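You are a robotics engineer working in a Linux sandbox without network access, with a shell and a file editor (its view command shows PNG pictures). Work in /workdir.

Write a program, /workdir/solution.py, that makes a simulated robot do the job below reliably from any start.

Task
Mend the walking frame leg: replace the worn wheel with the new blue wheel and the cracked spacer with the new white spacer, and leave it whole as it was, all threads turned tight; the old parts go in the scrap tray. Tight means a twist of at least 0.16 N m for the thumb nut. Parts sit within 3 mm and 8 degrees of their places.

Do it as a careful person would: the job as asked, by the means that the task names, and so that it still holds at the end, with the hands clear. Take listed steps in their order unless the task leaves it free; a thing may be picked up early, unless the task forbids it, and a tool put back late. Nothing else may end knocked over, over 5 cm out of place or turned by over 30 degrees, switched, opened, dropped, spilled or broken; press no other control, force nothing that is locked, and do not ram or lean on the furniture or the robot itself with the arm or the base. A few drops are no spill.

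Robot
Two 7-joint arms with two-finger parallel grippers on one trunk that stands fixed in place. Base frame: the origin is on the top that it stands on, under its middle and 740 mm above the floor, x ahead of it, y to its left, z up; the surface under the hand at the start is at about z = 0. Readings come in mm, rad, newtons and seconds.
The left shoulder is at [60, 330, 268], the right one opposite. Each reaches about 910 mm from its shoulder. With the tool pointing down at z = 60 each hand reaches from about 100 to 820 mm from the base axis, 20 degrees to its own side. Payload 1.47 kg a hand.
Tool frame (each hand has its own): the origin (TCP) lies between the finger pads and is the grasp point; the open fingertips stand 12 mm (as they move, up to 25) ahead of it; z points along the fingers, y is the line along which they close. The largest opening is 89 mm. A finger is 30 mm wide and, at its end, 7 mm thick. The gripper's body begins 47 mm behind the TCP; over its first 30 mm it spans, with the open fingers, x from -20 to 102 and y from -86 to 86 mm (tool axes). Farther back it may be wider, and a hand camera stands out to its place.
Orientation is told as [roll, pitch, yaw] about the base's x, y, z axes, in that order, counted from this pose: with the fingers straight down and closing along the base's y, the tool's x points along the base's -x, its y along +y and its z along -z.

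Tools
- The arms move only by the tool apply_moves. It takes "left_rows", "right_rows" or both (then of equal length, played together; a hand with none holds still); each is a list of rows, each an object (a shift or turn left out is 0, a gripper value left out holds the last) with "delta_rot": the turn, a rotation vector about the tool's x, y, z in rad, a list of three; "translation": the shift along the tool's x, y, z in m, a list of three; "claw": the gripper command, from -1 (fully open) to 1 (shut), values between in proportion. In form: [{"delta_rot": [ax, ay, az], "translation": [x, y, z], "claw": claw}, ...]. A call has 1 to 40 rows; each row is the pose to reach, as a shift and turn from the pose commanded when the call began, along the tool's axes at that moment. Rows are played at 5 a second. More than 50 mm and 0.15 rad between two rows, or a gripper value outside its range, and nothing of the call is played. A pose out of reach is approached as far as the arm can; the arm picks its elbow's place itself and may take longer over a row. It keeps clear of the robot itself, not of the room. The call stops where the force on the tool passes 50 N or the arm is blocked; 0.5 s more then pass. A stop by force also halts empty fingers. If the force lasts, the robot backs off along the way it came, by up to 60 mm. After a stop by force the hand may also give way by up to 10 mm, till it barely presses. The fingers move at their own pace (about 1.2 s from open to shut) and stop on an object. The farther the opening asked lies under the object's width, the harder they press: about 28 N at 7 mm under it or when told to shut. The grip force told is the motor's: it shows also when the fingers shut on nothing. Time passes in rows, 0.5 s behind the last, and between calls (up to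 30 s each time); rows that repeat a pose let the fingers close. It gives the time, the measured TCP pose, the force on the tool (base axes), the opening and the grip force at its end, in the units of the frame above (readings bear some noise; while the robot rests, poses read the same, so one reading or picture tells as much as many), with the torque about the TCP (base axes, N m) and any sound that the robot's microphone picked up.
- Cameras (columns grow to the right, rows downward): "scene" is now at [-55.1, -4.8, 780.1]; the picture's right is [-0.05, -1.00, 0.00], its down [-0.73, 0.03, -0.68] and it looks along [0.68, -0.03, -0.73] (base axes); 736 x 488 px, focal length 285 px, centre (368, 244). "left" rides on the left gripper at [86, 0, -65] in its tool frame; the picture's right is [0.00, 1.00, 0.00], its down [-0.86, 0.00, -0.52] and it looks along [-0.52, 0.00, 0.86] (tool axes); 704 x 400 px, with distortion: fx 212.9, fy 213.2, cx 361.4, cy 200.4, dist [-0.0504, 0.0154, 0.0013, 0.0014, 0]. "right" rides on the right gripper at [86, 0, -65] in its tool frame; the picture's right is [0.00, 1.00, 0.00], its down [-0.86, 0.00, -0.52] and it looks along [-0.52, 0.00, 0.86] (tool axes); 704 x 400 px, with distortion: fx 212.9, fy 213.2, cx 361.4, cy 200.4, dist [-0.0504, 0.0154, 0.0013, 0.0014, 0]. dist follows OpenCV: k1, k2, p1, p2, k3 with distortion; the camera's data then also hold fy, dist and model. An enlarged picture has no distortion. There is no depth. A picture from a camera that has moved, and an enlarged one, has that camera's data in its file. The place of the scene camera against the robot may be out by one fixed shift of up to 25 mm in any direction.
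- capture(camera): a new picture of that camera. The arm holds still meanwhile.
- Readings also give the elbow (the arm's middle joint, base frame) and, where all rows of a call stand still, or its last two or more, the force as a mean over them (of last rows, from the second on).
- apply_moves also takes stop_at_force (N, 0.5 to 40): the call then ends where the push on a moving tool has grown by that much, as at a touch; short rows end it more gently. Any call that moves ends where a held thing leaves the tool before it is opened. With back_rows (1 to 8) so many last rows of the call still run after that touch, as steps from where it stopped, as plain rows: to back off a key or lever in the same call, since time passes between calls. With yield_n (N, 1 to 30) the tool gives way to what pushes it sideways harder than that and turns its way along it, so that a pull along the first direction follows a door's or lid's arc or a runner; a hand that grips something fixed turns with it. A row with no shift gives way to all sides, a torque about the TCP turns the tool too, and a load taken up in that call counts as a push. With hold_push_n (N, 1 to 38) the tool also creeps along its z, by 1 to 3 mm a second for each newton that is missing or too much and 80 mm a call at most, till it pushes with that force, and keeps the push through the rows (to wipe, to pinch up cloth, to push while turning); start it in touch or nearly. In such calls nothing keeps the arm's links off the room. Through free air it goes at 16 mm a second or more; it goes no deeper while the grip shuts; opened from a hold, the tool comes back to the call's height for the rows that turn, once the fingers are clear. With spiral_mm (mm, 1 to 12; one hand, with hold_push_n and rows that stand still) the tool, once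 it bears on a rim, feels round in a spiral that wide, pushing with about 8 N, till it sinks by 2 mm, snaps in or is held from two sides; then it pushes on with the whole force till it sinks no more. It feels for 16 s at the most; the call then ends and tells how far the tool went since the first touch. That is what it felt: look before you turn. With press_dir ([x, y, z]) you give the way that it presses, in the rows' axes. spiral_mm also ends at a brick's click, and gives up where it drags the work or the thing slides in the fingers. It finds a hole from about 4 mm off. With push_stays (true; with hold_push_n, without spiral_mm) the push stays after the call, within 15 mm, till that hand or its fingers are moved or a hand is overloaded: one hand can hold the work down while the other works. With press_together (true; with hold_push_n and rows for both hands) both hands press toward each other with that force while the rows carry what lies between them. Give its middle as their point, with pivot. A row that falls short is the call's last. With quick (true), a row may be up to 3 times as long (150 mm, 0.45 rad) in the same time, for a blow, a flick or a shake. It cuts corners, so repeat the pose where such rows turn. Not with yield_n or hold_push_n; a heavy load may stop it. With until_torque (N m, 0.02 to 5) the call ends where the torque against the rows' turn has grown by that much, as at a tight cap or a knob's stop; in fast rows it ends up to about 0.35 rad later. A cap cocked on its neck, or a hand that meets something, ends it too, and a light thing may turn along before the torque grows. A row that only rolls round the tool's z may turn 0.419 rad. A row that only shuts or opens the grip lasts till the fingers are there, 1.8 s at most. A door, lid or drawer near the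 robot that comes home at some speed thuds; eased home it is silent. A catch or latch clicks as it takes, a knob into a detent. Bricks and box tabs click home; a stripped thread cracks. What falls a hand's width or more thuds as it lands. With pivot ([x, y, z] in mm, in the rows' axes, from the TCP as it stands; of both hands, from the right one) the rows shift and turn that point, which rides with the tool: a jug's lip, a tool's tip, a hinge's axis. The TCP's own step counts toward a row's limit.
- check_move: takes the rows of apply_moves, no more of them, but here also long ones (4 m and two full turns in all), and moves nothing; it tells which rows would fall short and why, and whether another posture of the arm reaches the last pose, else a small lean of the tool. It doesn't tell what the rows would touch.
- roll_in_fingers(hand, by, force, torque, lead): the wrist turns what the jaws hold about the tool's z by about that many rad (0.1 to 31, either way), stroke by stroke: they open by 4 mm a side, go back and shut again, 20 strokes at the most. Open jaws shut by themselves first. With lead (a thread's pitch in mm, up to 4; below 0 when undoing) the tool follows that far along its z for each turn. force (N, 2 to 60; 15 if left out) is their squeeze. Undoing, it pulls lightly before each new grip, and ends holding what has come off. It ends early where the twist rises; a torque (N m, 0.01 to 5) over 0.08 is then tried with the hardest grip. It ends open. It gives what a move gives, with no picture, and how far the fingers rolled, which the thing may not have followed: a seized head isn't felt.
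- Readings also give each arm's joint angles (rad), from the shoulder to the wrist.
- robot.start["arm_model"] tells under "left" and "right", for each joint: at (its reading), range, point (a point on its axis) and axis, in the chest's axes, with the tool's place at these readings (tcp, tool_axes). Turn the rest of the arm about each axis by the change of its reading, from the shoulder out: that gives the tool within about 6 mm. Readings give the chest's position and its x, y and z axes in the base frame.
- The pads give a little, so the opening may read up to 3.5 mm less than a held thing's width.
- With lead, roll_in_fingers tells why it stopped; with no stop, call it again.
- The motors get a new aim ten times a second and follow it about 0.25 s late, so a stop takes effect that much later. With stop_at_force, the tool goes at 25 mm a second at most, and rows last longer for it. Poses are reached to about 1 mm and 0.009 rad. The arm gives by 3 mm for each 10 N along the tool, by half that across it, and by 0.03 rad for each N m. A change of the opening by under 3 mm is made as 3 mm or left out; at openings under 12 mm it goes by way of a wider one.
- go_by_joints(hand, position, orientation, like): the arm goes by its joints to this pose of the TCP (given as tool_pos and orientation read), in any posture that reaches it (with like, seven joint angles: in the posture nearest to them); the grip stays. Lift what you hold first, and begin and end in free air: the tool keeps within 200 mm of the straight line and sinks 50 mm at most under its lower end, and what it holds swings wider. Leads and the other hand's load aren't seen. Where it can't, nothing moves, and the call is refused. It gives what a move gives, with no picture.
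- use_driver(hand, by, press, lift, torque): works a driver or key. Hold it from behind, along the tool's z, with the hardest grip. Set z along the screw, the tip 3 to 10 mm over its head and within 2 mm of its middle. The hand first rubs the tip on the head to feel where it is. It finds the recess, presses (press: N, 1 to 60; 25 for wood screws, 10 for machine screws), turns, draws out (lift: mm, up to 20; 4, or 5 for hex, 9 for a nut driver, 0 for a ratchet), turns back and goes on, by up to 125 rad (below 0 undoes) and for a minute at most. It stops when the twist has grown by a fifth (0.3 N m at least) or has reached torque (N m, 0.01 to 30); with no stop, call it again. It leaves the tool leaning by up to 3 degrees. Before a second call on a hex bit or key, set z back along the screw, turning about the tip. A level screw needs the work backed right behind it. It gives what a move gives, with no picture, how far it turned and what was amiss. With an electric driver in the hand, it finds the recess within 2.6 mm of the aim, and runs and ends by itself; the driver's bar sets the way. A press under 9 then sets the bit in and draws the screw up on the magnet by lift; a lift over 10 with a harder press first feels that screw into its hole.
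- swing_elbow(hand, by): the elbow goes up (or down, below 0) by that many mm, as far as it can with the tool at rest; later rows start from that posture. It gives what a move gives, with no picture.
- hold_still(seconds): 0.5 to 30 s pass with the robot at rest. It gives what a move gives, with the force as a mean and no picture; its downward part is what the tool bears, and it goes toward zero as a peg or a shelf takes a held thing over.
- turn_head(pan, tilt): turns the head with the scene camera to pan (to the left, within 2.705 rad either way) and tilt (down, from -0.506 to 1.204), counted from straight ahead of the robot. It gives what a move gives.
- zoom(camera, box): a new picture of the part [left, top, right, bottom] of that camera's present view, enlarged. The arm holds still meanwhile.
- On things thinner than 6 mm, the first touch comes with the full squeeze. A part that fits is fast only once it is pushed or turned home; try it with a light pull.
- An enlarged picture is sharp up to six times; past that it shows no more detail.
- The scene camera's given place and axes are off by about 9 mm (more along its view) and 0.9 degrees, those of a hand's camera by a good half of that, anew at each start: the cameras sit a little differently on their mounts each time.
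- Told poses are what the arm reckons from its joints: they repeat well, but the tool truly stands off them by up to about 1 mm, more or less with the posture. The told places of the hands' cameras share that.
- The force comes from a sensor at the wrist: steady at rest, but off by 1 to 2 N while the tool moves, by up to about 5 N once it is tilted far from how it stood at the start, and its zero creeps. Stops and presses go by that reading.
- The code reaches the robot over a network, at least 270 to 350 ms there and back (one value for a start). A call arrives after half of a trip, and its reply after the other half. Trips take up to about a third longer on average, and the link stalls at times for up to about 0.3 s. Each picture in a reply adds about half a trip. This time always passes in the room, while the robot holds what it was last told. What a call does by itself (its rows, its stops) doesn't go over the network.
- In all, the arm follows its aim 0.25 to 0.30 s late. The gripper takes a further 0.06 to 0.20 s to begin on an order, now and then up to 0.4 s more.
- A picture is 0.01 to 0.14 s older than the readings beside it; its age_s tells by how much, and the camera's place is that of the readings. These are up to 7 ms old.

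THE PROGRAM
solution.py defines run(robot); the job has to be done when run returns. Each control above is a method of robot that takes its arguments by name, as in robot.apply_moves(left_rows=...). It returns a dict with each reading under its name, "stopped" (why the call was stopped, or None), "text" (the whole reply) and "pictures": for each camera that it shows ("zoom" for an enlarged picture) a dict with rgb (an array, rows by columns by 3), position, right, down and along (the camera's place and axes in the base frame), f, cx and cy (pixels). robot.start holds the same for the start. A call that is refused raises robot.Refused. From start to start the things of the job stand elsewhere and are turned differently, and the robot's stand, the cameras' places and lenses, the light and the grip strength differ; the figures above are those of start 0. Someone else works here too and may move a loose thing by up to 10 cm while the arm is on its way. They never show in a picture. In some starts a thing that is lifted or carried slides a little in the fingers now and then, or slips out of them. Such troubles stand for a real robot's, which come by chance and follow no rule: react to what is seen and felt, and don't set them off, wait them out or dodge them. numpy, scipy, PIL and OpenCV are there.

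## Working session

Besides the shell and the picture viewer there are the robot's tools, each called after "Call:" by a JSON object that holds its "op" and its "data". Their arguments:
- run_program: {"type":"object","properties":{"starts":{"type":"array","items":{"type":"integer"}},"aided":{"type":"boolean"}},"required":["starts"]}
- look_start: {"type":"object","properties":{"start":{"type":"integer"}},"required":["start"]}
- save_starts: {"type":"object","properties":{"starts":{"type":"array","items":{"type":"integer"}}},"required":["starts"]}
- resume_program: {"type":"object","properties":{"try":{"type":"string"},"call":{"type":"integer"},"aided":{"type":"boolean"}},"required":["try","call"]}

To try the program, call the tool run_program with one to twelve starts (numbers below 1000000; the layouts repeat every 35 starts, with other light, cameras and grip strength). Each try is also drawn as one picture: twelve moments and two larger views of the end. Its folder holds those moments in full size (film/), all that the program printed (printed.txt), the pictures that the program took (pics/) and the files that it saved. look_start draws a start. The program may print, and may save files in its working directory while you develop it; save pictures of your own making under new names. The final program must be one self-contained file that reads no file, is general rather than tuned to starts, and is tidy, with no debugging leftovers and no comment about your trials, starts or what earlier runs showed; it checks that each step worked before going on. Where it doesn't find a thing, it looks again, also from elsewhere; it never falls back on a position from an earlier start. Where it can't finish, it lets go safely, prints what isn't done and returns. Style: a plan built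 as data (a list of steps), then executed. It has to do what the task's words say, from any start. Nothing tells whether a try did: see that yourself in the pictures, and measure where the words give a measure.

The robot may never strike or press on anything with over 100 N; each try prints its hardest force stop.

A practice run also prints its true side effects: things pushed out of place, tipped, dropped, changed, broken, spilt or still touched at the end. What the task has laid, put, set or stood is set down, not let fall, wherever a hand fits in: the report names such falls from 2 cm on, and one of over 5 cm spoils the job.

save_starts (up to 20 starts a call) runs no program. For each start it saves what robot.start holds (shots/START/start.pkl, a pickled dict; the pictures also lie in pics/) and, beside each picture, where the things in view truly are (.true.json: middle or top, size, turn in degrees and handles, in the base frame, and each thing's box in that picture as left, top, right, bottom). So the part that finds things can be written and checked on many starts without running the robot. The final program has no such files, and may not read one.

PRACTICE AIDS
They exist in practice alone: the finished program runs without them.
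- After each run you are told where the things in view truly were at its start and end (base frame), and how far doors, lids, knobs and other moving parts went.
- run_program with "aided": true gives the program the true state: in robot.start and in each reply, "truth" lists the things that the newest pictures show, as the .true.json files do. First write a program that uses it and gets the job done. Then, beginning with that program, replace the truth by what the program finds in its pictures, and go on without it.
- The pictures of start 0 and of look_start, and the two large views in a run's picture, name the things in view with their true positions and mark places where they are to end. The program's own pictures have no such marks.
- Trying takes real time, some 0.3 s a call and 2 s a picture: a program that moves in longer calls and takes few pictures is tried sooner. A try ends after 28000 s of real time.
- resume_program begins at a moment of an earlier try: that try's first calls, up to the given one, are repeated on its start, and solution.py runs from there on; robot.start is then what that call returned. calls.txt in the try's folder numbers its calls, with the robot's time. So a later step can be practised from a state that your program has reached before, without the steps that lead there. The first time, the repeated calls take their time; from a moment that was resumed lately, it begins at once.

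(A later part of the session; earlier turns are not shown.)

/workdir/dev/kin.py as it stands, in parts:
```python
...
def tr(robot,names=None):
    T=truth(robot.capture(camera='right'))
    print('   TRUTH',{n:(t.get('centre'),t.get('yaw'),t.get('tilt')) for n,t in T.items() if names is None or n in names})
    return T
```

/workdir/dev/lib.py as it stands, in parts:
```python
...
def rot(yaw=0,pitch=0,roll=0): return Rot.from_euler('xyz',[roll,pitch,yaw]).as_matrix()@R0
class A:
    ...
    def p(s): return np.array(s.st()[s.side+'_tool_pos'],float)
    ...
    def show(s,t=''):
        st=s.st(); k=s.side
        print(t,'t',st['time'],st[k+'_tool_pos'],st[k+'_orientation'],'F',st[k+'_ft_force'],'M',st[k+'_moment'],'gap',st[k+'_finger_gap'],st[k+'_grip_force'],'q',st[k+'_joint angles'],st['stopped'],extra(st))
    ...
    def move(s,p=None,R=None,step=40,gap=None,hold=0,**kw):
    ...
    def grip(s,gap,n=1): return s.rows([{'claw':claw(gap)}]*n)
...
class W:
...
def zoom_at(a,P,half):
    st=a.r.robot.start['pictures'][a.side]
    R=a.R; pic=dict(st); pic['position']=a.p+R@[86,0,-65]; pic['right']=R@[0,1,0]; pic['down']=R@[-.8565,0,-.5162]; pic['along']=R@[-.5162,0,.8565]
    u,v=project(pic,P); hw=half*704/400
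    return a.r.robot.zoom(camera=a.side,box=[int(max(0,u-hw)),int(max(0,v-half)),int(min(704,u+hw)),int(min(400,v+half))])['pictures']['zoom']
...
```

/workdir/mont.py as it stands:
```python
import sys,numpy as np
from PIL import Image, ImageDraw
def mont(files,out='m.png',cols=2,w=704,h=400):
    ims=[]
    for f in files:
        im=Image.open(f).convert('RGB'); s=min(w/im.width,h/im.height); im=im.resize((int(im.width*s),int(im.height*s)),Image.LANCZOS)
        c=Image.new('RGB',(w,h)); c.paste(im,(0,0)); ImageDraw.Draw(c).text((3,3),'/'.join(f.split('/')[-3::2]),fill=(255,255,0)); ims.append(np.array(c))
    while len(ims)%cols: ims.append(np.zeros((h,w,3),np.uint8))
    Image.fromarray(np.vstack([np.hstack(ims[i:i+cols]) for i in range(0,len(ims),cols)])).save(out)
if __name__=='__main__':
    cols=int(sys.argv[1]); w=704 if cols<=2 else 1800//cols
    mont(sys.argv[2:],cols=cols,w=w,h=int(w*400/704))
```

Call:
{"op": "run_program", "data": {"starts": [17], "aided": true}}

```text
start 17: the program ran to its end; ended at 288 s after 45 calls; force stops 0; side effects: walker nut is still touched; picture: runs/008_start17/film.png
truly, at the start (base frame, mm): white spacer middle [631.0, -4.0, 8.0], turned -56.0 degrees; blue wheel middle [545.0, 146.0, 19.0], turned 42.0 degrees; steel collar middle [540.0, -60.0, 111.0], turned 90.0 degrees; thumb nut middle [540.0, -60.0, 124.0], turned 90.0 degrees; end cap middle [540.0, -60.0, 144.0], turned 90.0 degrees; worn wheel middle [540.0, -60.0, 87.0], turned 90.0 degrees; cracked spacer middle [540.0, -60.0, 60.0], turned 90.0 degrees; scrap tray top [657.0, -413.0, 4.0], turned 59.0 degrees; leaflet middle [316.0, -7.0, 133.0], turned 92.0 degrees
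truly, at the end (base frame, mm): white spacer middle [631.0, -4.0, 8.0], turned -56.0 degrees; blue wheel middle [545.0, 146.0, 19.0], turned 42.0 degrees; steel collar middle [540.0, -60.0, 111.0], turned 90.0 degrees; thumb nut middle [540.0, -60.0, 137.0], turned -51.0 degrees; end cap middle [660.0, -89.0, 9.0], turned 90.0 degrees; worn wheel middle [540.0, -60.0, 87.0], turned 90.0 degrees; cracked spacer middle [540.0, -60.0, 60.0], turned 90.0 degrees; scrap tray top [657.0, -413.0, 4.0], turned 59.0 degrees; leaflet middle [316.0, -7.0, 133.0], turned 92.0 degrees; scrap tray middle [657.0, -413.0, 13.0], turned 59.0 degrees
098, 1.778, 0.033, 1.054, 0.489] None ['heard: pop']
down t 62.8 [660.4, -90.1, 25.7] [0.005, -0.002, 3.137] F [-0.8, 0.2, 0.4] M [-0.02, -0.14, 0.0] gap 17.9 27.4 q [0.478, 0.85, -0.133, 1.389, 0.122, 0.915, 0.321] stopped in row 19 (right hand): the force on the tool changed by as much as was asked; the commanded pose now lies on the row's line, as far along as the tool got ["stopped in row 19 (right hand): the force on the tool changed by as much as was asked; the commanded pose now lies on the row's line, as far along as the tool got"]
   TRUTH {'white spacer': ([631.0, -4.0, 8.0], -56.0, 0), 'blue wheel': ([545.0, 146.0, 19.0], 42.0, 0), 'steel collar': ([540.0, -60.0, 111.0], 90.0, 0), 'thumb nut': ([540.0, -60.0, 124.0], 90.0, 0), 'end cap': ([660.0, -89.0, 9.0], 90.0, 0), 'worn wheel': ([540.0, -60.0, 87.0], 90.0, 0), 'cracked spacer': ([540.0, -60.0, 60.0], 90.0, 0), 'scrap tray': ([657.0, -413.0, 13.0], 59.0, 0), 'leaflet': ([316.0, -7.0, 133.0], 92.0, 0)}
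 t 71.6 [539.9, -60.0, 140.2] [0.0, -0.002, 3.142] F [-0.4, 0.2, 0.0] M [-0.02, -0.07, 0.0] gap 55.2 0.1 q [0.604, 0.36, -0.101, 1.834, 0.045, 0.951, 0.482] None []
grip t 73.9 [539.6, -60.8, 140.8] [0.004, 0.005, 3.14] F [-0.8, -2.4, 1.7] M [-0.07, -0.12, 0.0] gap 32.0 28.3 q [0.606, 0.354, -0.105, 1.843, 0.038, 0.944, 0.487] None []
roll t 136.9 [539.6, -60.9, 142.5] [0.01, 0.005, -0.021] F [-0.3, 0.2, 0.1] M [-0.04, -0.04, 0.0] gap 48.1 0.1 q [-0.08, 0.433, 0.668, 1.831, -0.304, 0.983, -2.407] None ['fingers rolled: -12.566', 'strokes: 6']
   TRUTH {'thumb nut': ([540.0, -60.0, 126.0], 90.0, 0)}
roll t 202.5 [540.8, -60.9, 145.3] [-0.004, 0.009, -0.023] F [-0.1, 0.8, -0.4] M [-0.13, -0.02, 0.0] gap 48.1 0.0 q [-0.047, 0.431, 0.637, 1.812, -0.297, 1.005, -2.41] None ['fingers rolled: -12.566', 'strokes: 5']
   TRUTH {'thumb nut': ([540.0, -60.0, 129.0], 89.0, 0)}
roll t 267.6 [540.3, -60.7, 147.8] [-0.005, 0.009, -0.019] F [-0.8, 0.4, 0.1] M [-0.05, -0.12, 0.0] gap 48.1 0.0 q [-0.059, 0.431, 0.654, 1.808, -0.305, 1.016, -2.407] None ['fingers rolled: -12.566', 'strokes: 5']
   TRUTH {'thumb nut': ([540.0, -60.0, 131.0], 89.0, 0)}
roll t 287.1 [541.3, -60.2, 153.6] [-0.002, 0.012, 0.689] F [-0.8, 0.2, -0.2] M [-0.03, -0.14, 0.0] gap 32.0 27.9 q [-0.171, 0.473, 0.799, 1.789, -0.389, 1.056, -3.058] it has come off its thread and is still held ['fingers rolled: -3.84', 'strokes: 2', 'stopped: it has come off its thread and is still held']
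   TRUTH {'thumb nut': ([540.0, -60.0, 137.0], -51.0, 1)}
```

```bash
cd /workdir; cut -c1-260 runs/008_start17/printed.txt | head -20; cat runs/008_start17/calls.txt | tail -22; python3 mont.py 2 $(ls runs/008_start17/pics/*.png | tail -n +4| grep -v -e 04[0-4]_right)
```

```text
 t 7.3 [520.1, -150.4, 380.2] [0.003, 0.002, -3.14] F [-0.5, -0.1, 0.1] M [0.02, -0.09, 0.01] gap 88.8 0.1 q [0.559, 0.073, -0.195, 1.518, 0.01, 1.55, 0.363] None []
 t 9.4 [660.4, -128.8, 201.2] [-0.002, 0.002, -3.138] F [-0.4, 0.7, 0.7] M [-0.1, -0.07, 0.0] gap 88.8 0.1 q [0.45, 0.599, -0.183, 1.299, 0.11, 1.251, 0.26] None []
g89 t 12.3 [658.6, -130.5, 38.0] [-0.004, -0.004, 3.136] F [-0.6, 0.4, 0.1] M [-0.05, -0.09, 0.0] gap 88.8 0.0 q [0.435, 0.775, -0.148, 1.487, 0.14, 0.892, 0.246] None []
touch t 18.9 [659.6, -129.8, 12.6] [-0.002, -0.004, 3.136] F [-0.4, 0.2, 0.4] M [-0.05, -0.02, -0.01] gap 88.8 0.0 q [0.431, 0.824, -0.143, 1.48, 0.143, 0.85, 0.244] stopped in row 29 (right hand): the force on the tool changed by as much as was asked; the com
 t 20.2 [659.7, -129.8, 12.6] [-0.004, -0.004, 3.136] F [-0.4, 0.2, 0.2] M [-0.05, -0.05, 0.0] gap 88.8 0.0 q [0.429, 0.824, -0.141, 1.48, 0.143, 0.85, 0.243] None []
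g50 t 22.3 [660.6, -130.1, 39.7] [0.004, 0.004, -3.135] F [-0.4, 0.5, 0.0] M [-0.07, -0.04, 0.0] gap 49.9 0.0 q [0.436, 0.775, -0.148, 1.484, 0.127, 0.89, 0.243] None []
touch t 27.3 [659.4, -129.8, 23.1] [0.002, 0.004, -3.133] F [-0.6, -0.1, 0.3] M [0.02, -0.09, 0.0] gap 49.9 0.0 q [0.433, 0.801, -0.143, 1.491, 0.133, 0.857, 0.239] stopped in row 20 (right hand): the force on the tool changed by as much as was asked; the comm
 t 28.6 [659.4, -129.8, 23.2] [0.002, 0.003, 3.141] F [-0.7, -0.2, 0.2] M [0.02, -0.08, 0.01] gap 49.9 0.0 q [0.435, 0.801, -0.145, 1.491, 0.133, 0.857, 0.248] None []
g24 t 30.7 [660.1, -130.1, 39.7] [0.0, -0.002, 3.142] F [-0.4, 0.3, -0.3] M [-0.05, -0.06, 0.0] gap 23.9 0.1 q [0.431, 0.777, -0.145, 1.478, 0.131, 0.897, 0.246] None []
touch t 35.2 [660.7, -130.2, 25.4] [0.0, -0.002, 3.142] F [-0.7, 0.3, 0.7] M [-0.06, -0.06, 0.0] gap 23.9 0.0 q [0.429, 0.803, -0.141, 1.477, 0.133, 0.873, 0.244] stopped in row 18 (right hand): the force on the tool changed by as much as was asked; the comman
 t 36.5 [660.8, -130.1, 25.4] [0.0, -0.002, 3.142] F [-0.3, 0.2, 0.2] M [-0.04, -0.04, 0.0] gap 23.9 0.0 q [0.429, 0.803, -0.141, 1.475, 0.134, 0.873, 0.244] None []
g0 t 38.6 [659.9, -130.2, 39.8] [0.0, -0.002, 3.142] F [-0.6, 0.1, 0.1] M [0.0, -0.09, 0.0] gap 0.0 22.5 q [0.431, 0.775, -0.143, 1.48, 0.129, 0.897, 0.248] None []
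touch t 42.9 [659.6, -130.0, 24.5] [0.0, -0.002, 3.142] F [-0.6, 0.6, 0.5] M [-0.09, -0.05, 0.0] gap 0.0 23.0 q [0.428, 0.801, -0.14, 1.482, 0.133, 0.869, 0.246] stopped in row 17 (right hand): the force on the tool changed by as much as was asked; the command
 t 44.3 [659.8, -129.9, 24.5] [0.0, -0.002, 3.142] F [-0.3, 0.6, 0.1] M [-0.08, -0.05, 0.0] gap 0.0 21.7 q [0.428, 0.801, -0.14, 1.482, 0.133, 0.869, 0.246] None []
 t 50.2 [539.9, -59.4, 160.4] [0.002, -0.002, -3.14] F [-0.3, 0.6, 0.1] M [-0.08, -0.05, 0.0] gap 49.7 0.0 q [0.602, 0.335, -0.099, 1.808, 0.038, 1.002, 0.485] None []
grip t 52.1 [540.1, -60.8, 160.4] [0.005, -0.004, 3.142] F [-0.8, -2.1, 0.6] M [-0.12, -0.01, -0.02] gap 17.9 28.0 q [0.602, 0.335, -0.101, 1.808, 0.037, 1.005, 0.487] None []
up t 54.8 [539.9, -58.2, 184.9] [-0.002, 0.004, -3.138] F [-0.5, 0.2, -0.5] M [-0.03, -0.09, -0.01] gap 17.9 27.6 q [0.604, 0.305, -0.098, 1.778, 0.033, 1.054, 0.489] None ['heard: pop']
down t 62.8 [660.4, -90.1, 25.7] [0.005, -0.002, 3.137] F [-0.8, 0.2, 0.4] M [-0.02, -0.14, 0.0] gap 17.9 27.4 q [0.478, 0.85, -0.133, 1.389, 0.122, 0.915, 0.321] stopped in row 19 (right hand): the force on the tool changed by as much as was asked; the comman
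   TRUTH {'white spacer': ([631.0, -4.0, 8.0], -56.0, 0), 'blue wheel': ([545.0, 146.0, 19.0], 42.0, 0), 'steel collar': ([540.0, -60.0, 111.0], 90.0, 0), 'thumb nut': ([540.0, -60.0, 124.0], 90.0, 0), 'end cap': ([660.0, -89.0, 9.0], 90.0, 0), 'worn wheel': (
 t 71.6 [539.9, -60.0, 140.2] [0.0, -0.002, 3.142] F [-0.4, 0.2, 0.0] M [-0.02, -0.07, 0.0] gap 55.2 0.1 q [0.604, 0.36, -0.101, 1.834, 0.045, 0.951, 0.482] None []
24 62.8 s apply_moves
25 64.5 s apply_moves
26 66.5 s apply_moves
27 66.8 s capture
28 68.7 s apply_moves
29 69.0 s zoom
30 70.5 s apply_moves
31 71.6 s apply_moves
32 72.0 s zoom
33 73.9 s apply_moves
34 136.9 s roll_in_fingers
35 137.2 s capture
36 137.8 s zoom
37 202.5 s roll_in_fingers
38 202.8 s capture
39 203.4 s zoom
40 267.6 s roll_in_fingers
41 267.9 s capture
42 268.5 s zoom
43 287.1 s roll_in_fingers
44 287.4 s capture
45 288.0 s zoom
```

View /workdir/m.png

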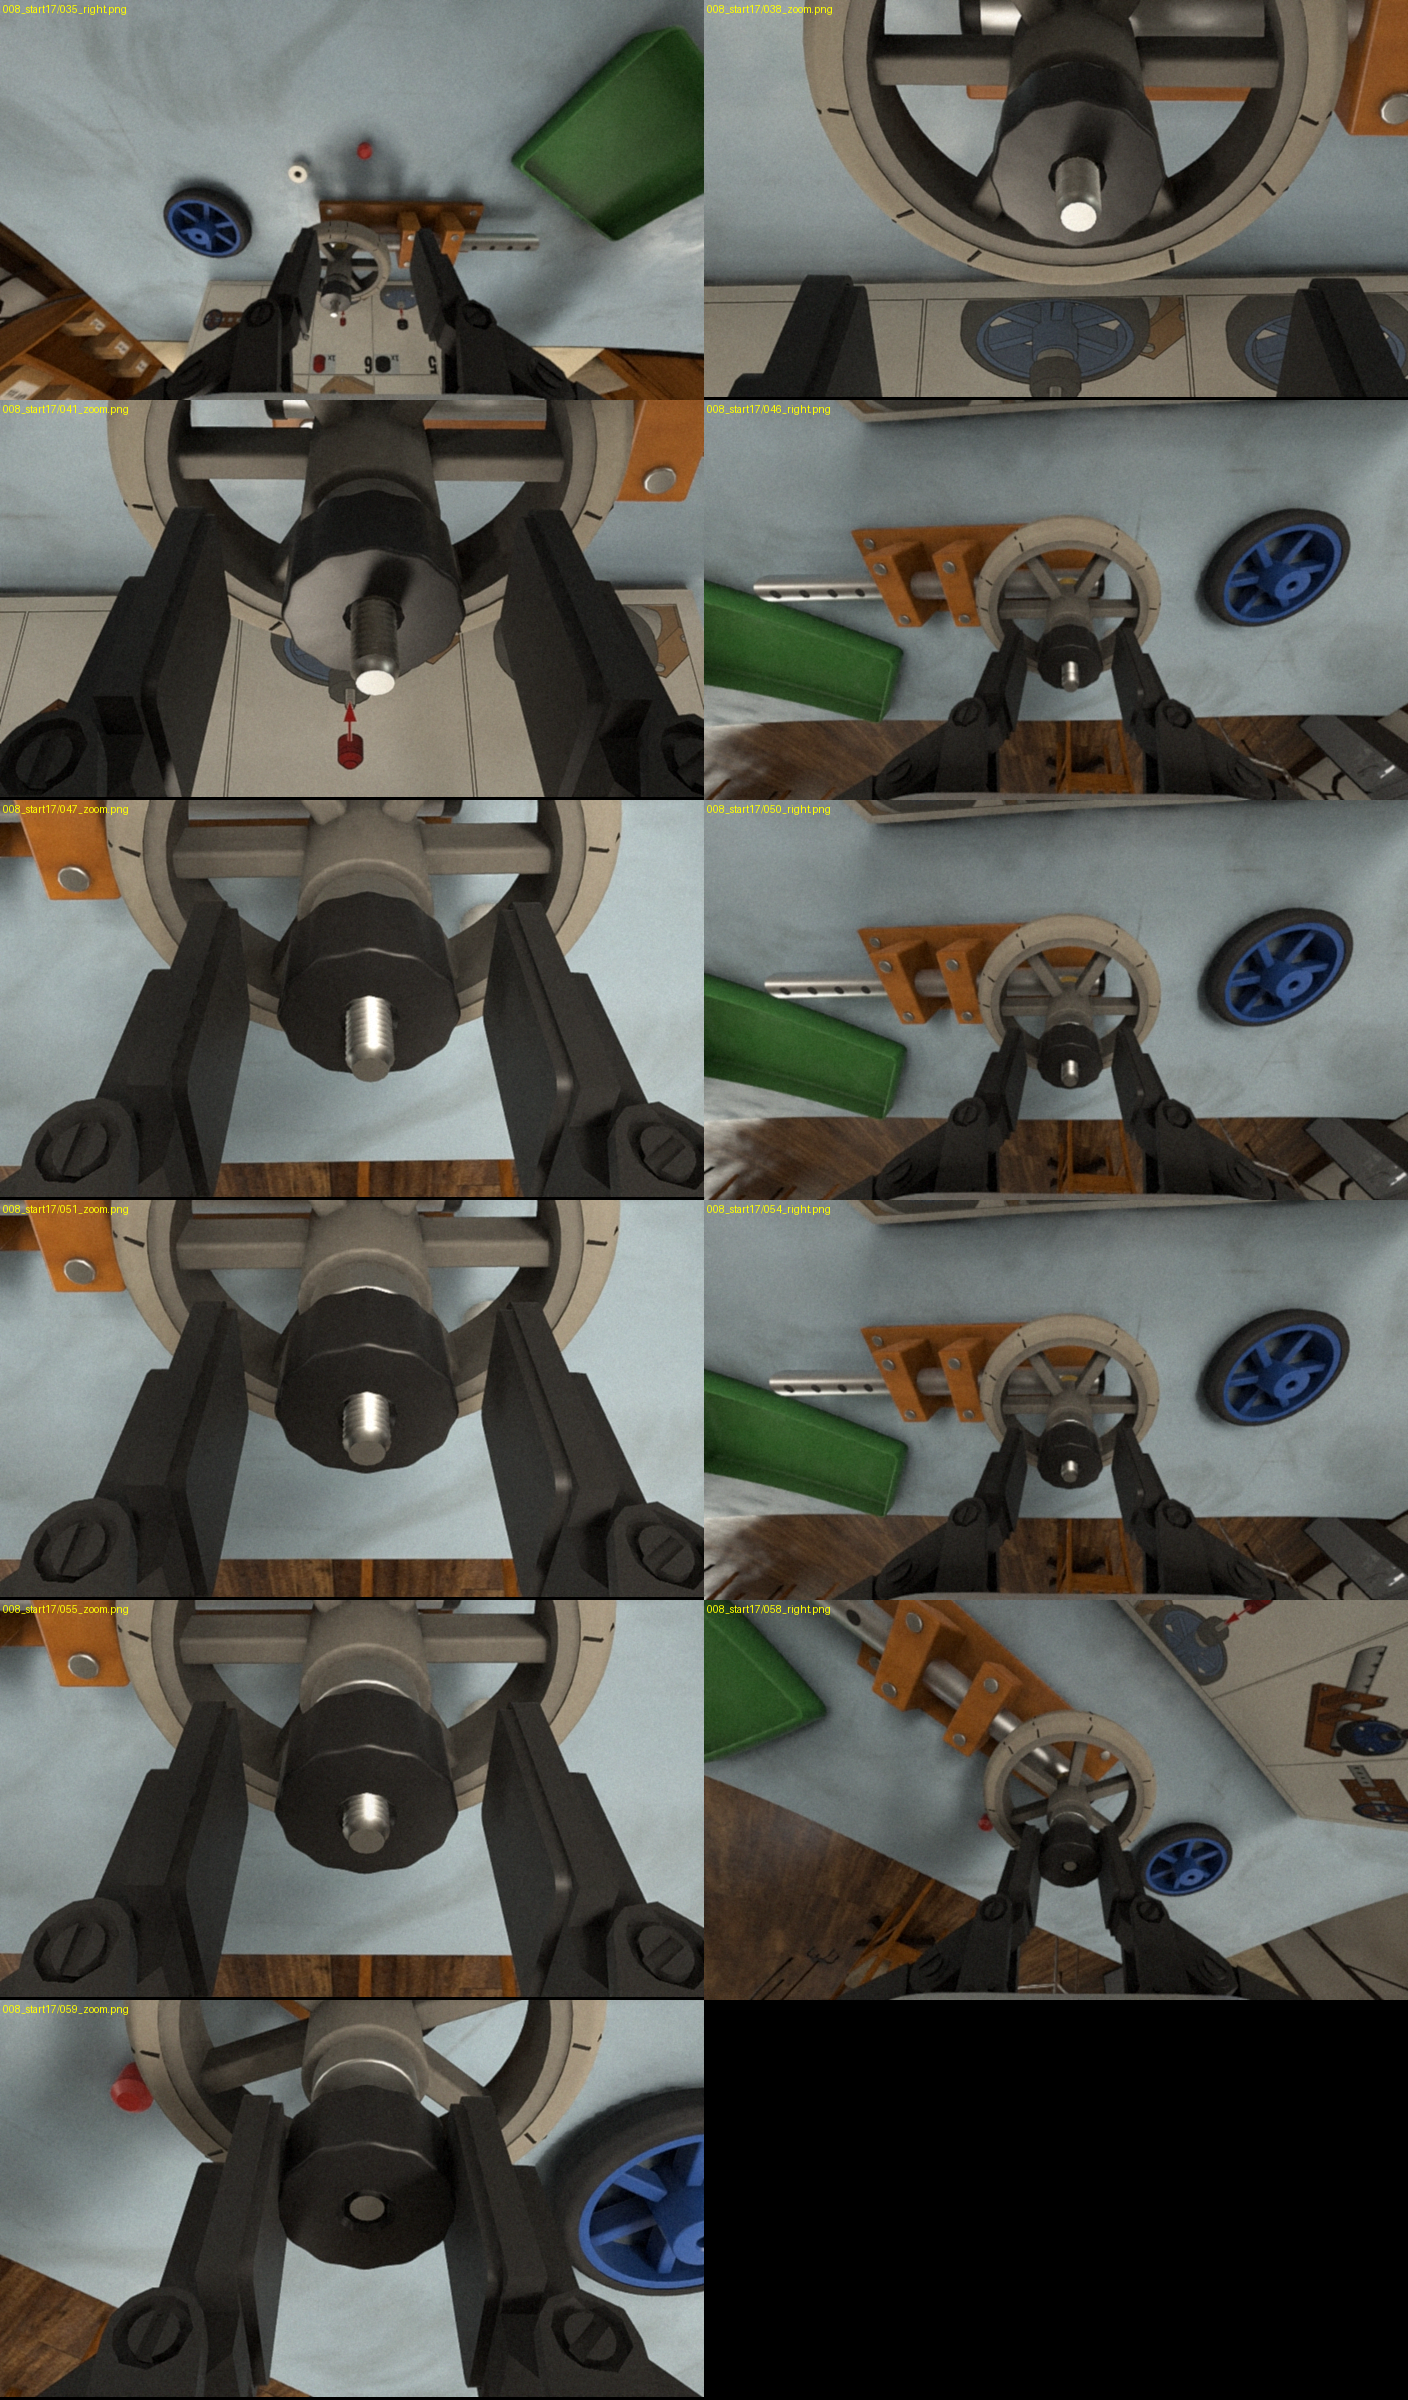

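```bash
cd /workdir; cat > dev/e4.py <<'E'
def run(robot):
    w=W(robot); L=A(w,'left'); a=A(w,'right')
    print(robot.start.keys())
    c=np.array([540,-60,0.]); Y=-np.pi/2; R=rot(Y)
    a.move(a.p+[0,0,30],step=3); a.show('nut up')
    a.move(c+[0,0,190],rot(-1.5)); R=rot(-2.8); a.move(c+[0,0,190],R); a.show()
    a.move([660,-150,190],R); a.move([660,-150,40],R); a.move([660,-150,15],R,step=1,stop_at_force=3); a.show('down')
    a.grip(55); a.move([660,-150,70],R); zoom_at(a,[660,-150,8],50); a.move([660,-150,190],R)
    a.move(c+[0,0,190],R,gap=45); a.move(c+[0,0,133],R); a.move(c+[0,0,132.5],R); a.show()
    zoom_at(a,c+[0,0,120],80)
    a.grip(0); a.show('grip collar')
    a.move(c+[0,0,180],R,step=4); a.show('up')
    zoom_at(a,c+[0,0,135],80)
    a.move([720,-150,180],R); a.move([720,-150,40],R); a.move([720,-150,15],R,step=1,stop_at_force=3); a.show('down')
    a.grip(45); a.move([720,-150,70],R); zoom_at(a,[720,-150,8],50); a.move([720,-150,190],R)
    tr(robot)
    a.move(c+[0,0,190],R,gap=50); a.move(c+[0,0,130],R); a.show()
    zoom_at(a,c+[0,0,95],90)
    a.move(c+[0,0,95],R,step=1,stop_at_force=3); a.show('touch spokes')
    a.move(a.p+[0,0,4]); a.show()
    a.grip(0); a.show('grip wheel')
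    z=a.p[2]
    a.move(c+[0,0,z+40],R,step=4); a.show('up')
    a.move(c+[0,0,z+100],R,step=4); a.show('up')
    tr(robot)
    t=np.array([657,-413,0.])+35*np.array([np.cos(1.03),np.sin(1.03),0])
    a.move(t+[0,0,z+100],R); a.move(t+[0,0,z-30],R); a.show(); a.move(t+[0,0,z-80],R,step=1.5,stop_at_force=4); a.show('down')
    a.grip(50); a.move(t+[0,0,200],R); tr(robot)
    a.move(c+[0,0,200],R); zoom_at(a,c+[0,0,90],90); zoom_at(a,c+[0,0,60],40)
    a.move(c+[0,0,130],R); zoom_at(a,c+[0,0,90],120)
    a.move(c+[0,0,70],R,step=2,stop_at_force=3); a.show('palm')
    a.move(c+[0,0,200],R);
E
cat dev/lib.py dev/kin.py dev/e4.py > solution.py
```

```text
(no output)
```

Call:
{"op": "resume_program", "data": {"try": "008_start17", "call": 43, "aided": true}}

```text
start 17: the program crashed; ended at 309 s after 8 calls; force stops 0; side effects: none; picture: runs/009_start17/film.png
truly, at the start (base frame, mm): white spacer middle [631.0, -4.0, 8.0], turned -56.0 degrees; blue wheel middle [545.0, 146.0, 19.0], turned 42.0 degrees; steel collar middle [540.0, -60.0, 111.0], turned 90.0 degrees; thumb nut middle [540.0, -60.0, 124.0], turned 90.0 degrees; end cap middle [540.0, -60.0, 144.0], turned 90.0 degrees; worn wheel middle [540.0, -60.0, 87.0], turned 90.0 degrees; cracked spacer middle [540.0, -60.0, 60.0], turned 90.0 degrees; scrap tray top [657.0, -413.0, 4.0], turned 59.0 degrees; leaflet middle [316.0, -7.0, 133.0], turned 92.0 degrees
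truly, at the end (base frame, mm): white spacer middle [631.0, -4.0, 8.0], turned -56.0 degrees; blue wheel middle [545.0, 146.0, 19.0], turned 42.0 degrees; steel collar middle [540.0, -60.0, 111.0], turned 90.0 degrees; thumb nut middle [661.0, -149.0, 8.0], turned 110.0 degrees; end cap middle [660.0, -89.0, 9.0], turned 90.0 degrees; worn wheel middle [540.0, -60.0, 87.0], turned 90.0 degrees; scrap tray top [657.0, -413.0, 4.0], turned 59.0 degrees; scrap tray middle [657.0, -413.0, 13.0], turned 59.0 degrees; leaflet middle [316.0, -7.0, 133.0], turned 92.0 degrees
dict_keys(['stopped', 'text', 'time', 'left_tool_pos', 'left_orientation', 'left_ft_force', 'left_moment', 'left_finger_gap', 'left_grip_force', 'left_joint angles', 'left_elbow', 'right_tool_pos', 'right_orientation', 'right_ft_force', 'right_moment', 'right_finger_gap', 'right_grip_force', 'right_joint angles', 'right_elbow', 'chest position', 'chest axes', 'head pan, tilt', 'fingers rolled', 'strokes', 'truth', 'pictures', 'arm_model'])
nut up t 290.2 [541.1, -59.9, 184.3] [-0.002, 0.012, 0.69] F [-0.9, 0.3, -0.4] M [-0.04, -0.14, 0.0] gap 32.0 27.9 q [-0.209, 0.449, 0.853, 1.747, -0.374, 1.129, -3.067] None []
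 t 297.5 [539.8, -60.9, 189.0] [0.002, 0.005, -2.801] F [-0.7, 0.0, 0.2] M [-0.01, -0.11, 0.01] gap 32.0 27.9 q [0.223, 0.311, 0.326, 1.777, -0.115, 1.068, 0.251] None []
down t 305.6 [660.8, -150.2, 25.0] [0.002, -0.007, -2.794] F [-0.8, -0.1, 0.5] M [0.02, -0.09, 0.0] gap 32.0 27.7 q [0.112, 0.798, 0.232, 1.501, -0.218, 0.874, 0.07] stopped in row 18 (right hand): the force on the tool changed by as much as was asked; the commanded pose now lies on the row's line, as far along as the tool got ["stopped in row 18 (right hand): the force on the tool changed by as much as was asked; the commanded pose now lies on the row's line, as far along as the tool got"]
Traceback (most recent call last):
  File "solution.py", line 95, in run
    a.grip(55); a.move([660,-150,70],R); zoom_at(a,[660,-150,8],50); a.move([660,-150,190],R)
                                         ~~~~~~~^^^^^^^^^^^^^^^^^^^
  File "solution.py", line 47, in zoom_at
    st=a.r.robot.start['pictures'][a.side]
       ~~~~~~~~~~~~~~~~~~~~~~~~~~~^^^^^^^^
KeyError: 'right'
```

```bash
cd /workdir; python3 - <<'E'
s=open('dev/lib.py').read()
s=s.replace("st=a.r.robot.start['pictures'][a.side]","st=dict(f=212.9,fy=213.2,cx=361.4,cy=200.4,dist=[-0.0504,0.0154,0.0013,0.0014,0])")
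open('dev/lib.py','w').write(s)
E
cat dev/lib.py dev/kin.py dev/e4.py > solution.py
```

```text
(no output)
```

Call:
{"op": "resume_program", "data": {"try": "008_start17", "call": 43, "aided": true}}

```text
start 17: the program ran to its end; ended at 382 s after 47 calls; force stops 0; side effects: none; picture: runs/010_start17/film.png
truly, at the start (base frame, mm): white spacer middle [631.0, -4.0, 8.0], turned -56.0 degrees; blue wheel middle [545.0, 146.0, 19.0], turned 42.0 degrees; steel collar middle [540.0, -60.0, 111.0], turned 90.0 degrees; thumb nut middle [540.0, -60.0, 124.0], turned 90.0 degrees; end cap middle [540.0, -60.0, 144.0], turned 90.0 degrees; worn wheel middle [540.0, -60.0, 87.0], turned 90.0 degrees; cracked spacer middle [540.0, -60.0, 60.0], turned 90.0 degrees; scrap tray top [657.0, -413.0, 4.0], turned 59.0 degrees; leaflet middle [316.0, -7.0, 133.0], turned 92.0 degrees
truly, at the end (base frame, mm): white spacer middle [631.0, -4.0, 8.0], turned -56.0 degrees; blue wheel middle [545.0, 146.0, 19.0], turned 42.0 degrees; steel collar middle [721.0, -149.0, 5.0], turned 87.0 degrees; thumb nut middle [660.0, -149.0, 8.0], turned 109.0 degrees; end cap middle [660.0, -89.0, 9.0], turned 90.0 degrees; worn wheel middle [675.0, -382.0, 23.0], turned 92.0 degrees; cracked spacer middle [540.0, -60.0, 60.0], turned 90.0 degrees; scrap tray top [657.0, -413.0, 4.0], turned 59.0 degrees; leaflet middle [316.0, -7.0, 133.0], turned 92.0 degrees; scrap tray middle [657.0, -413.0, 13.0], turned 59.0 degrees
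 -0.004, -2.8] F [0.5, -2.6, 0.3] M [0.02, -0.1, 0.0] gap 29.2 28.1 q [0.258, 0.414, 0.279, 1.859, -0.136, 0.892, 0.26] None []
up t 351.0 [540.2, -60.4, 151.2] [0.004, 0.002, -2.801] F [2.3, -1.5, -3.0] M [-0.07, -0.15, 0.0] gap 29.2 28.1 q [0.258, 0.354, 0.286, 1.824, -0.124, 0.979, 0.255] None []
up t 355.1 [539.1, -59.0, 214.2] [0.0, 0.0, -2.8] F [-0.2, 0.4, -1.3] M [-0.06, -0.03, 0.0] gap 29.2 28.0 q [0.255, 0.29, 0.297, 1.724, -0.093, 1.14, 0.236] None []
   TRUTH {'white spacer': ([631.0, -4.0, 8.0], -56.0, 0), 'blue wheel': ([545.0, 146.0, 19.0], 42.0, 0), 'steel collar': ([721.0, -149.0, 5.0], 87.0, 0), 'thumb nut': ([660.0, -149.0, 8.0], 109.0, 0), 'end cap': ([660.0, -89.0, 9.0], 90.0, 0), 'worn wheel': ([539.0, -58.0, 189.0], 92.0, 1), 'cracked spacer': ([540.0, -60.0, 60.0], 90.0, 0), 'scrap tray': ([657.0, -413.0, 13.0], 59.0, 0), 'leaflet': ([316.0, -7.0, 133.0], 92.0, 0)}
 t 360.1 [675.5, -383.3, 84.3] [0.002, 0.002, -2.8] F [-0.3, 0.2, -1.2] M [-0.02, -0.07, 0.0] gap 29.2 27.6 q [-0.148, 0.649, 0.079, 1.552, -0.061, 0.941, -0.391] None []
down t 366.3 [674.2, -383.0, 48.7] [0.0, -0.001, -2.8] F [-0.2, 0.2, -1.6] M [-0.02, -0.03, 0.01] gap 29.2 27.7 q [-0.147, 0.703, 0.077, 1.569, -0.065, 0.871, -0.389] stopped in row 27 (right hand): the force on the tool changed by as much as was asked; the commanded pose now lies on the row's line, as far along as the tool got ["stopped in row 27 (right hand): the force on the tool changed by as much as was asked; the commanded pose now lies on the row's line, as far along as the tool got"]
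   TRUTH {'white spacer': ([631.0, -4.0, 8.0], -56.0, 0), 'blue wheel': ([545.0, 146.0, 19.0], 42.0, 0), 'steel collar': ([721.0, -149.0, 5.0], 87.0, 0), 'thumb nut': ([660.0, -149.0, 8.0], 109.0, 0), 'end cap': ([660.0, -89.0, 9.0], 90.0, 0), 'worn wheel': ([675.0, -382.0, 23.0], 92.0, 0), 'cracked spacer': ([540.0, -60.0, 60.0], 90.0, 0), 'scrap tray': ([657.0, -413.0, 13.0], 59.0, 0), 'yarn peg': ([660.0, -810.0, 69.0], 90.0, 0)}
palm t 380.7 [539.6, -59.5, 98.1] [-0.007, -0.002, -2.799] F [-0.8, -0.6, 0.9] M [0.04, -0.05, 0.0] gap 49.7 0.1 q [0.286, 0.431, 0.25, 1.876, -0.129, 0.85, 0.257] stopped in row 19 (right hand): the force on the tool changed by as much as was asked; the commanded pose now lies on the row's line, as far along as the tool got ["stopped in row 19 (right hand): the force on the tool changed by as much as was asked; the commanded pose now lies on the row's line, as far along as the tool got"]
```

```bash
cd /workdir; cut -c1-170 runs/010_start17/printed.txt | sed -n 5,14p;  python3 mont.py 2 $(ls runs/010_start17/pics/*zoom.png)
```

```text
 t 314.7 [539.5, -59.8, 131.9] [0.002, 0.002, -2.802] F [-0.4, 0.2, 0.3] M [-0.02, -0.07, 0.01] gap 44.9 0.1 q [0.223, 0.384, 0.325, 1.85, -0.152, 0.93, 0.276] None []
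grip collar t 317.0 [539.6, -60.8, 131.7] [0.002, -0.005, -2.803] F [-0.7, -0.9, 0.2] M [-0.09, -0.14, 0.0] gap 22.3 27.7 q [0.223, 0.387, 0.323, 1.841, -0.15, 0.941, 0.2
up t 320.5 [539.8, -59.6, 180.0] [-0.001, 0.004, -2.794] F [-0.5, 0.5, -0.2] M [-0.08, -0.08, -0.01] gap 22.3 27.8 q [0.216, 0.323, 0.335, 1.787, -0.122, 1.045, 0.248] No
down t 329.6 [720.5, -150.2, 25.7] [0.0, -0.005, -2.805] F [-0.8, 0.2, 0.7] M [-0.03, -0.13, 0.01] gap 22.1 27.8 q [0.152, 1.018, 0.197, 1.094, -0.194, 1.052, 0.017] stop
   TRUTH {'white spacer': ([631.0, -4.0, 8.0], -56.0, 0), 'blue wheel': ([545.0, 146.0, 19.0], 42.0, 0), 'steel collar': ([721.0, -149.0, 5.0], 87.0, 0), 'thumb nut': ([6
 t 338.6 [540.2, -59.4, 130.7] [0.0, 0.002, -2.8] F [0.0, 0.2, 0.3] M [-0.03, -0.01, 0.01] gap 49.7 0.0 q [0.258, 0.384, 0.284, 1.848, -0.133, 0.927, 0.26] None []
touch spokes t 345.0 [540.2, -59.7, 109.0] [-0.005, -0.005, -2.8] F [-0.5, -0.2, 0.9] M [-0.01, -0.04, 0.0] gap 49.7 0.3 q [0.26, 0.419, 0.279, 1.862, -0.138, 0.883, 0.26
 t 346.1 [540.2, -59.6, 113.3] [-0.005, -0.004, -2.8] F [-0.6, 0.1, 0.3] M [-0.02, -0.09, 0.0] gap 49.7 0.2 q [0.26, 0.412, 0.281, 1.859, -0.136, 0.892, 0.26] None []
grip wheel t 347.9 [540.7, -60.8, 112.8] [-0.004, -0.004, -2.8] F [0.5, -2.6, 0.3] M [0.02, -0.1, 0.0] gap 29.2 28.1 q [0.258, 0.414, 0.279, 1.859, -0.136, 0.892, 0.26] N
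up t 351.0 [540.2, -60.4, 151.2] [0.004, 0.002, -2.801] F [2.3, -1.5, -3.0] M [-0.07, -0.15, 0.0] gap 29.2 28.1 q [0.258, 0.354, 0.286, 1.824, -0.124, 0.979, 0.255] None 
```

View /workdir/m.png

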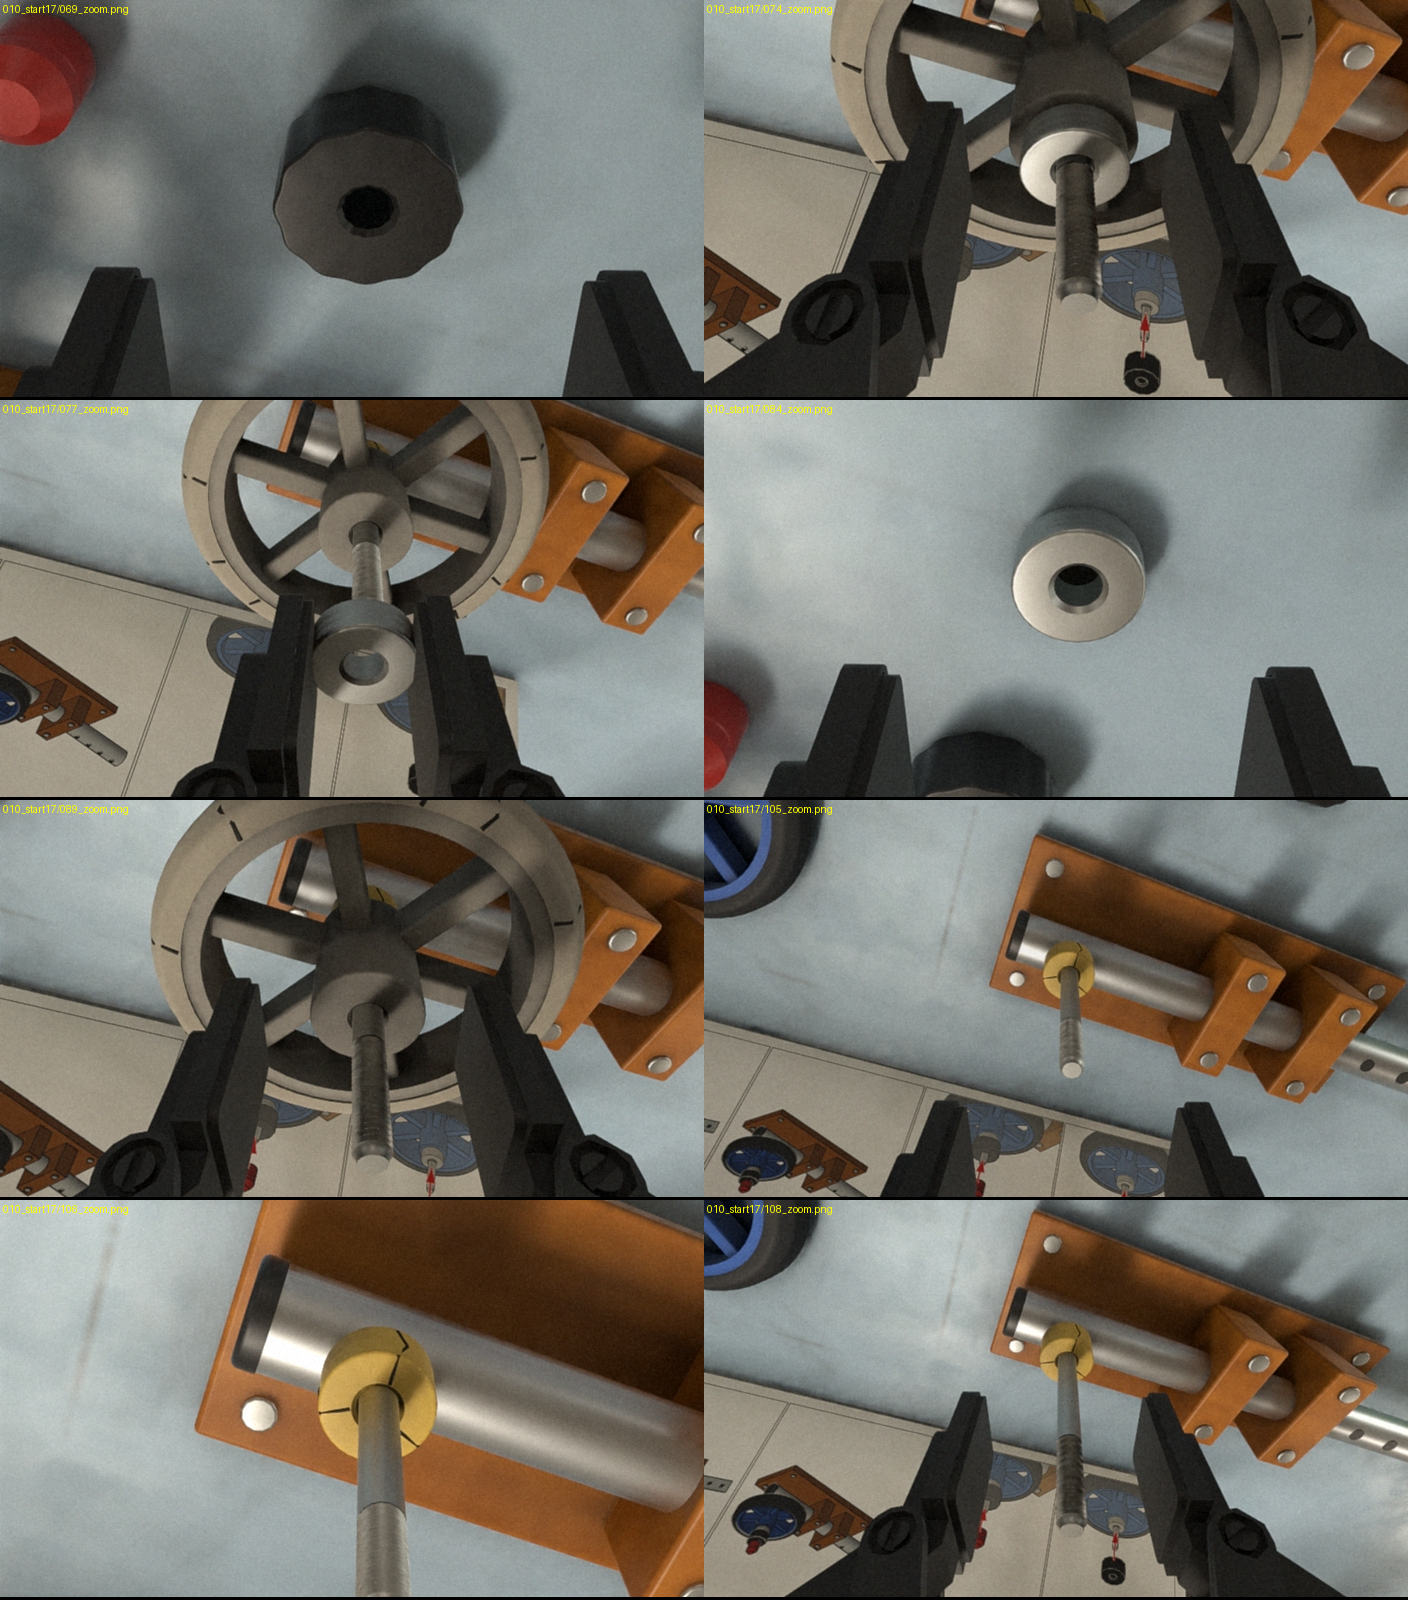

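```bash
cd /workdir; tail -2 runs/010_start17/calls.txt; cat > dev/e5.py <<'E'
def tilted(yaw,t): return rot(yaw)@Rot.from_euler('y',-t).as_matrix()
def run(robot):
    w=W(robot); L=A(w,'left'); a=A(w,'right')
    c=np.array([540,-60,0.])
    R=tilted(-np.pi/2,0.52); print(R)
    if R[2,0]>0: R=tilted(-np.pi/2,-0.52); print('flip',R)
    G=np.array([3,0,20.])
    def to(P,R,**k): return a.move(np.array(P,float)-R@G,R,**k)
    to(c+[0,0,200],R,gap=45); a.show(); to(c+[0,0,120],R); zoom_at(a,c+[0,0,90],100)
    to(c+[0,0,60],R,step=5,stop_at_force=4); a.show('at spacer'); to(c+[0,0,60],R); zoom_at(a,c+[0,0,70],100)
    a.grip(0); a.show('grip')
    to(c+[0,0,120],R,step=4); a.show('up'); to(c+[0,0,175],R,step=4); a.show('up'); zoom_at(a,c+[0,0,165],100); tr(robot,['cracked spacer'])
    t=np.array([657,-413,0.])-70*np.array([np.cos(1.03),np.sin(1.03),0])
    R2=tilted(-np.pi*1.2,0.52) if tilted(0,0.52)[2,0]<0 else tilted(-np.pi*1.2,-0.52)
    to(t+[0,0,175],R2); a.show(); to(t+[0,0,60],R2); to(t+[0,0,5],R2,step=2,stop_at_force=3); a.show('down'); zoom_at(a,t+[0,0,20],100)
    a.grip(40); to(t+[0,0,200],R2); tr(robot,['cracked spacer','scrap tray','worn wheel'])
    s=np.array([631,-4,0.])
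    to(s+[0,0,200],R,gap=45); to(s+[0,0,50],R); a.show(); zoom_at(a,s+[0,0,10],60)
    to(s+[0,0,12],R,step=4,stop_at_force=4); to(s+[0,0,12],R); a.show('at white')
    a.grip(0); a.show('grip'); 
    off=a.p+a.R@G-(s+[0,0,8]); print('off',off)
    to(s+[0,0,175],R); to(c+[0,0,175],R); to(c+off+[0,0,160],R); a.show(); zoom_at(a,c+[0,0,150],80); tr(robot,['white spacer'])
    to(c+off+[0,0,130],R,step=1,stop_at_force=5); a.show('ins')
    to(c+off+[0,0,55],R,step=3,stop_at_force=6); a.show('ins')
    a.grip(45); tr(robot,['white spacer']); to(c+[0,0,200],R); a.show()
    # wheel
    R=rot(-2.6); b=np.array([545,146,0.])
    a.move(c+[0,40,200],R); a.move(b+[0,0,100],R,gap=52); a.show(); zoom_at(a,b+[0,0,25],130)
    a.move(b+[0,0,46],R); a.move(b+[0,0,46],R); a.grip(0); a.show('grip wheel'); off=a.p-b
    a.move(b+[0,0,205],R); a.show(); a.move(c+off+[0,0,155],R); a.move(c+off+[0,0,152],R); a.show(); zoom_at(a,c+[0,0,170],130); tr(robot,['blue wheel'])
    a.move(c+off+[0,0,130],R,step=1,stop_at_force=5); a.show('ins')
    a.move(c+off+[0,0,62],R,step=3,stop_at_force=8); a.show('ins')
    a.grip(50); a.move(c+[0,0,200],R); tr(robot)
E
cat dev/lib.py dev/kin.py dev/e5.py > solution.py
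```

```text
89 380.7 s apply_moves
90 382.2 s apply_moves
```

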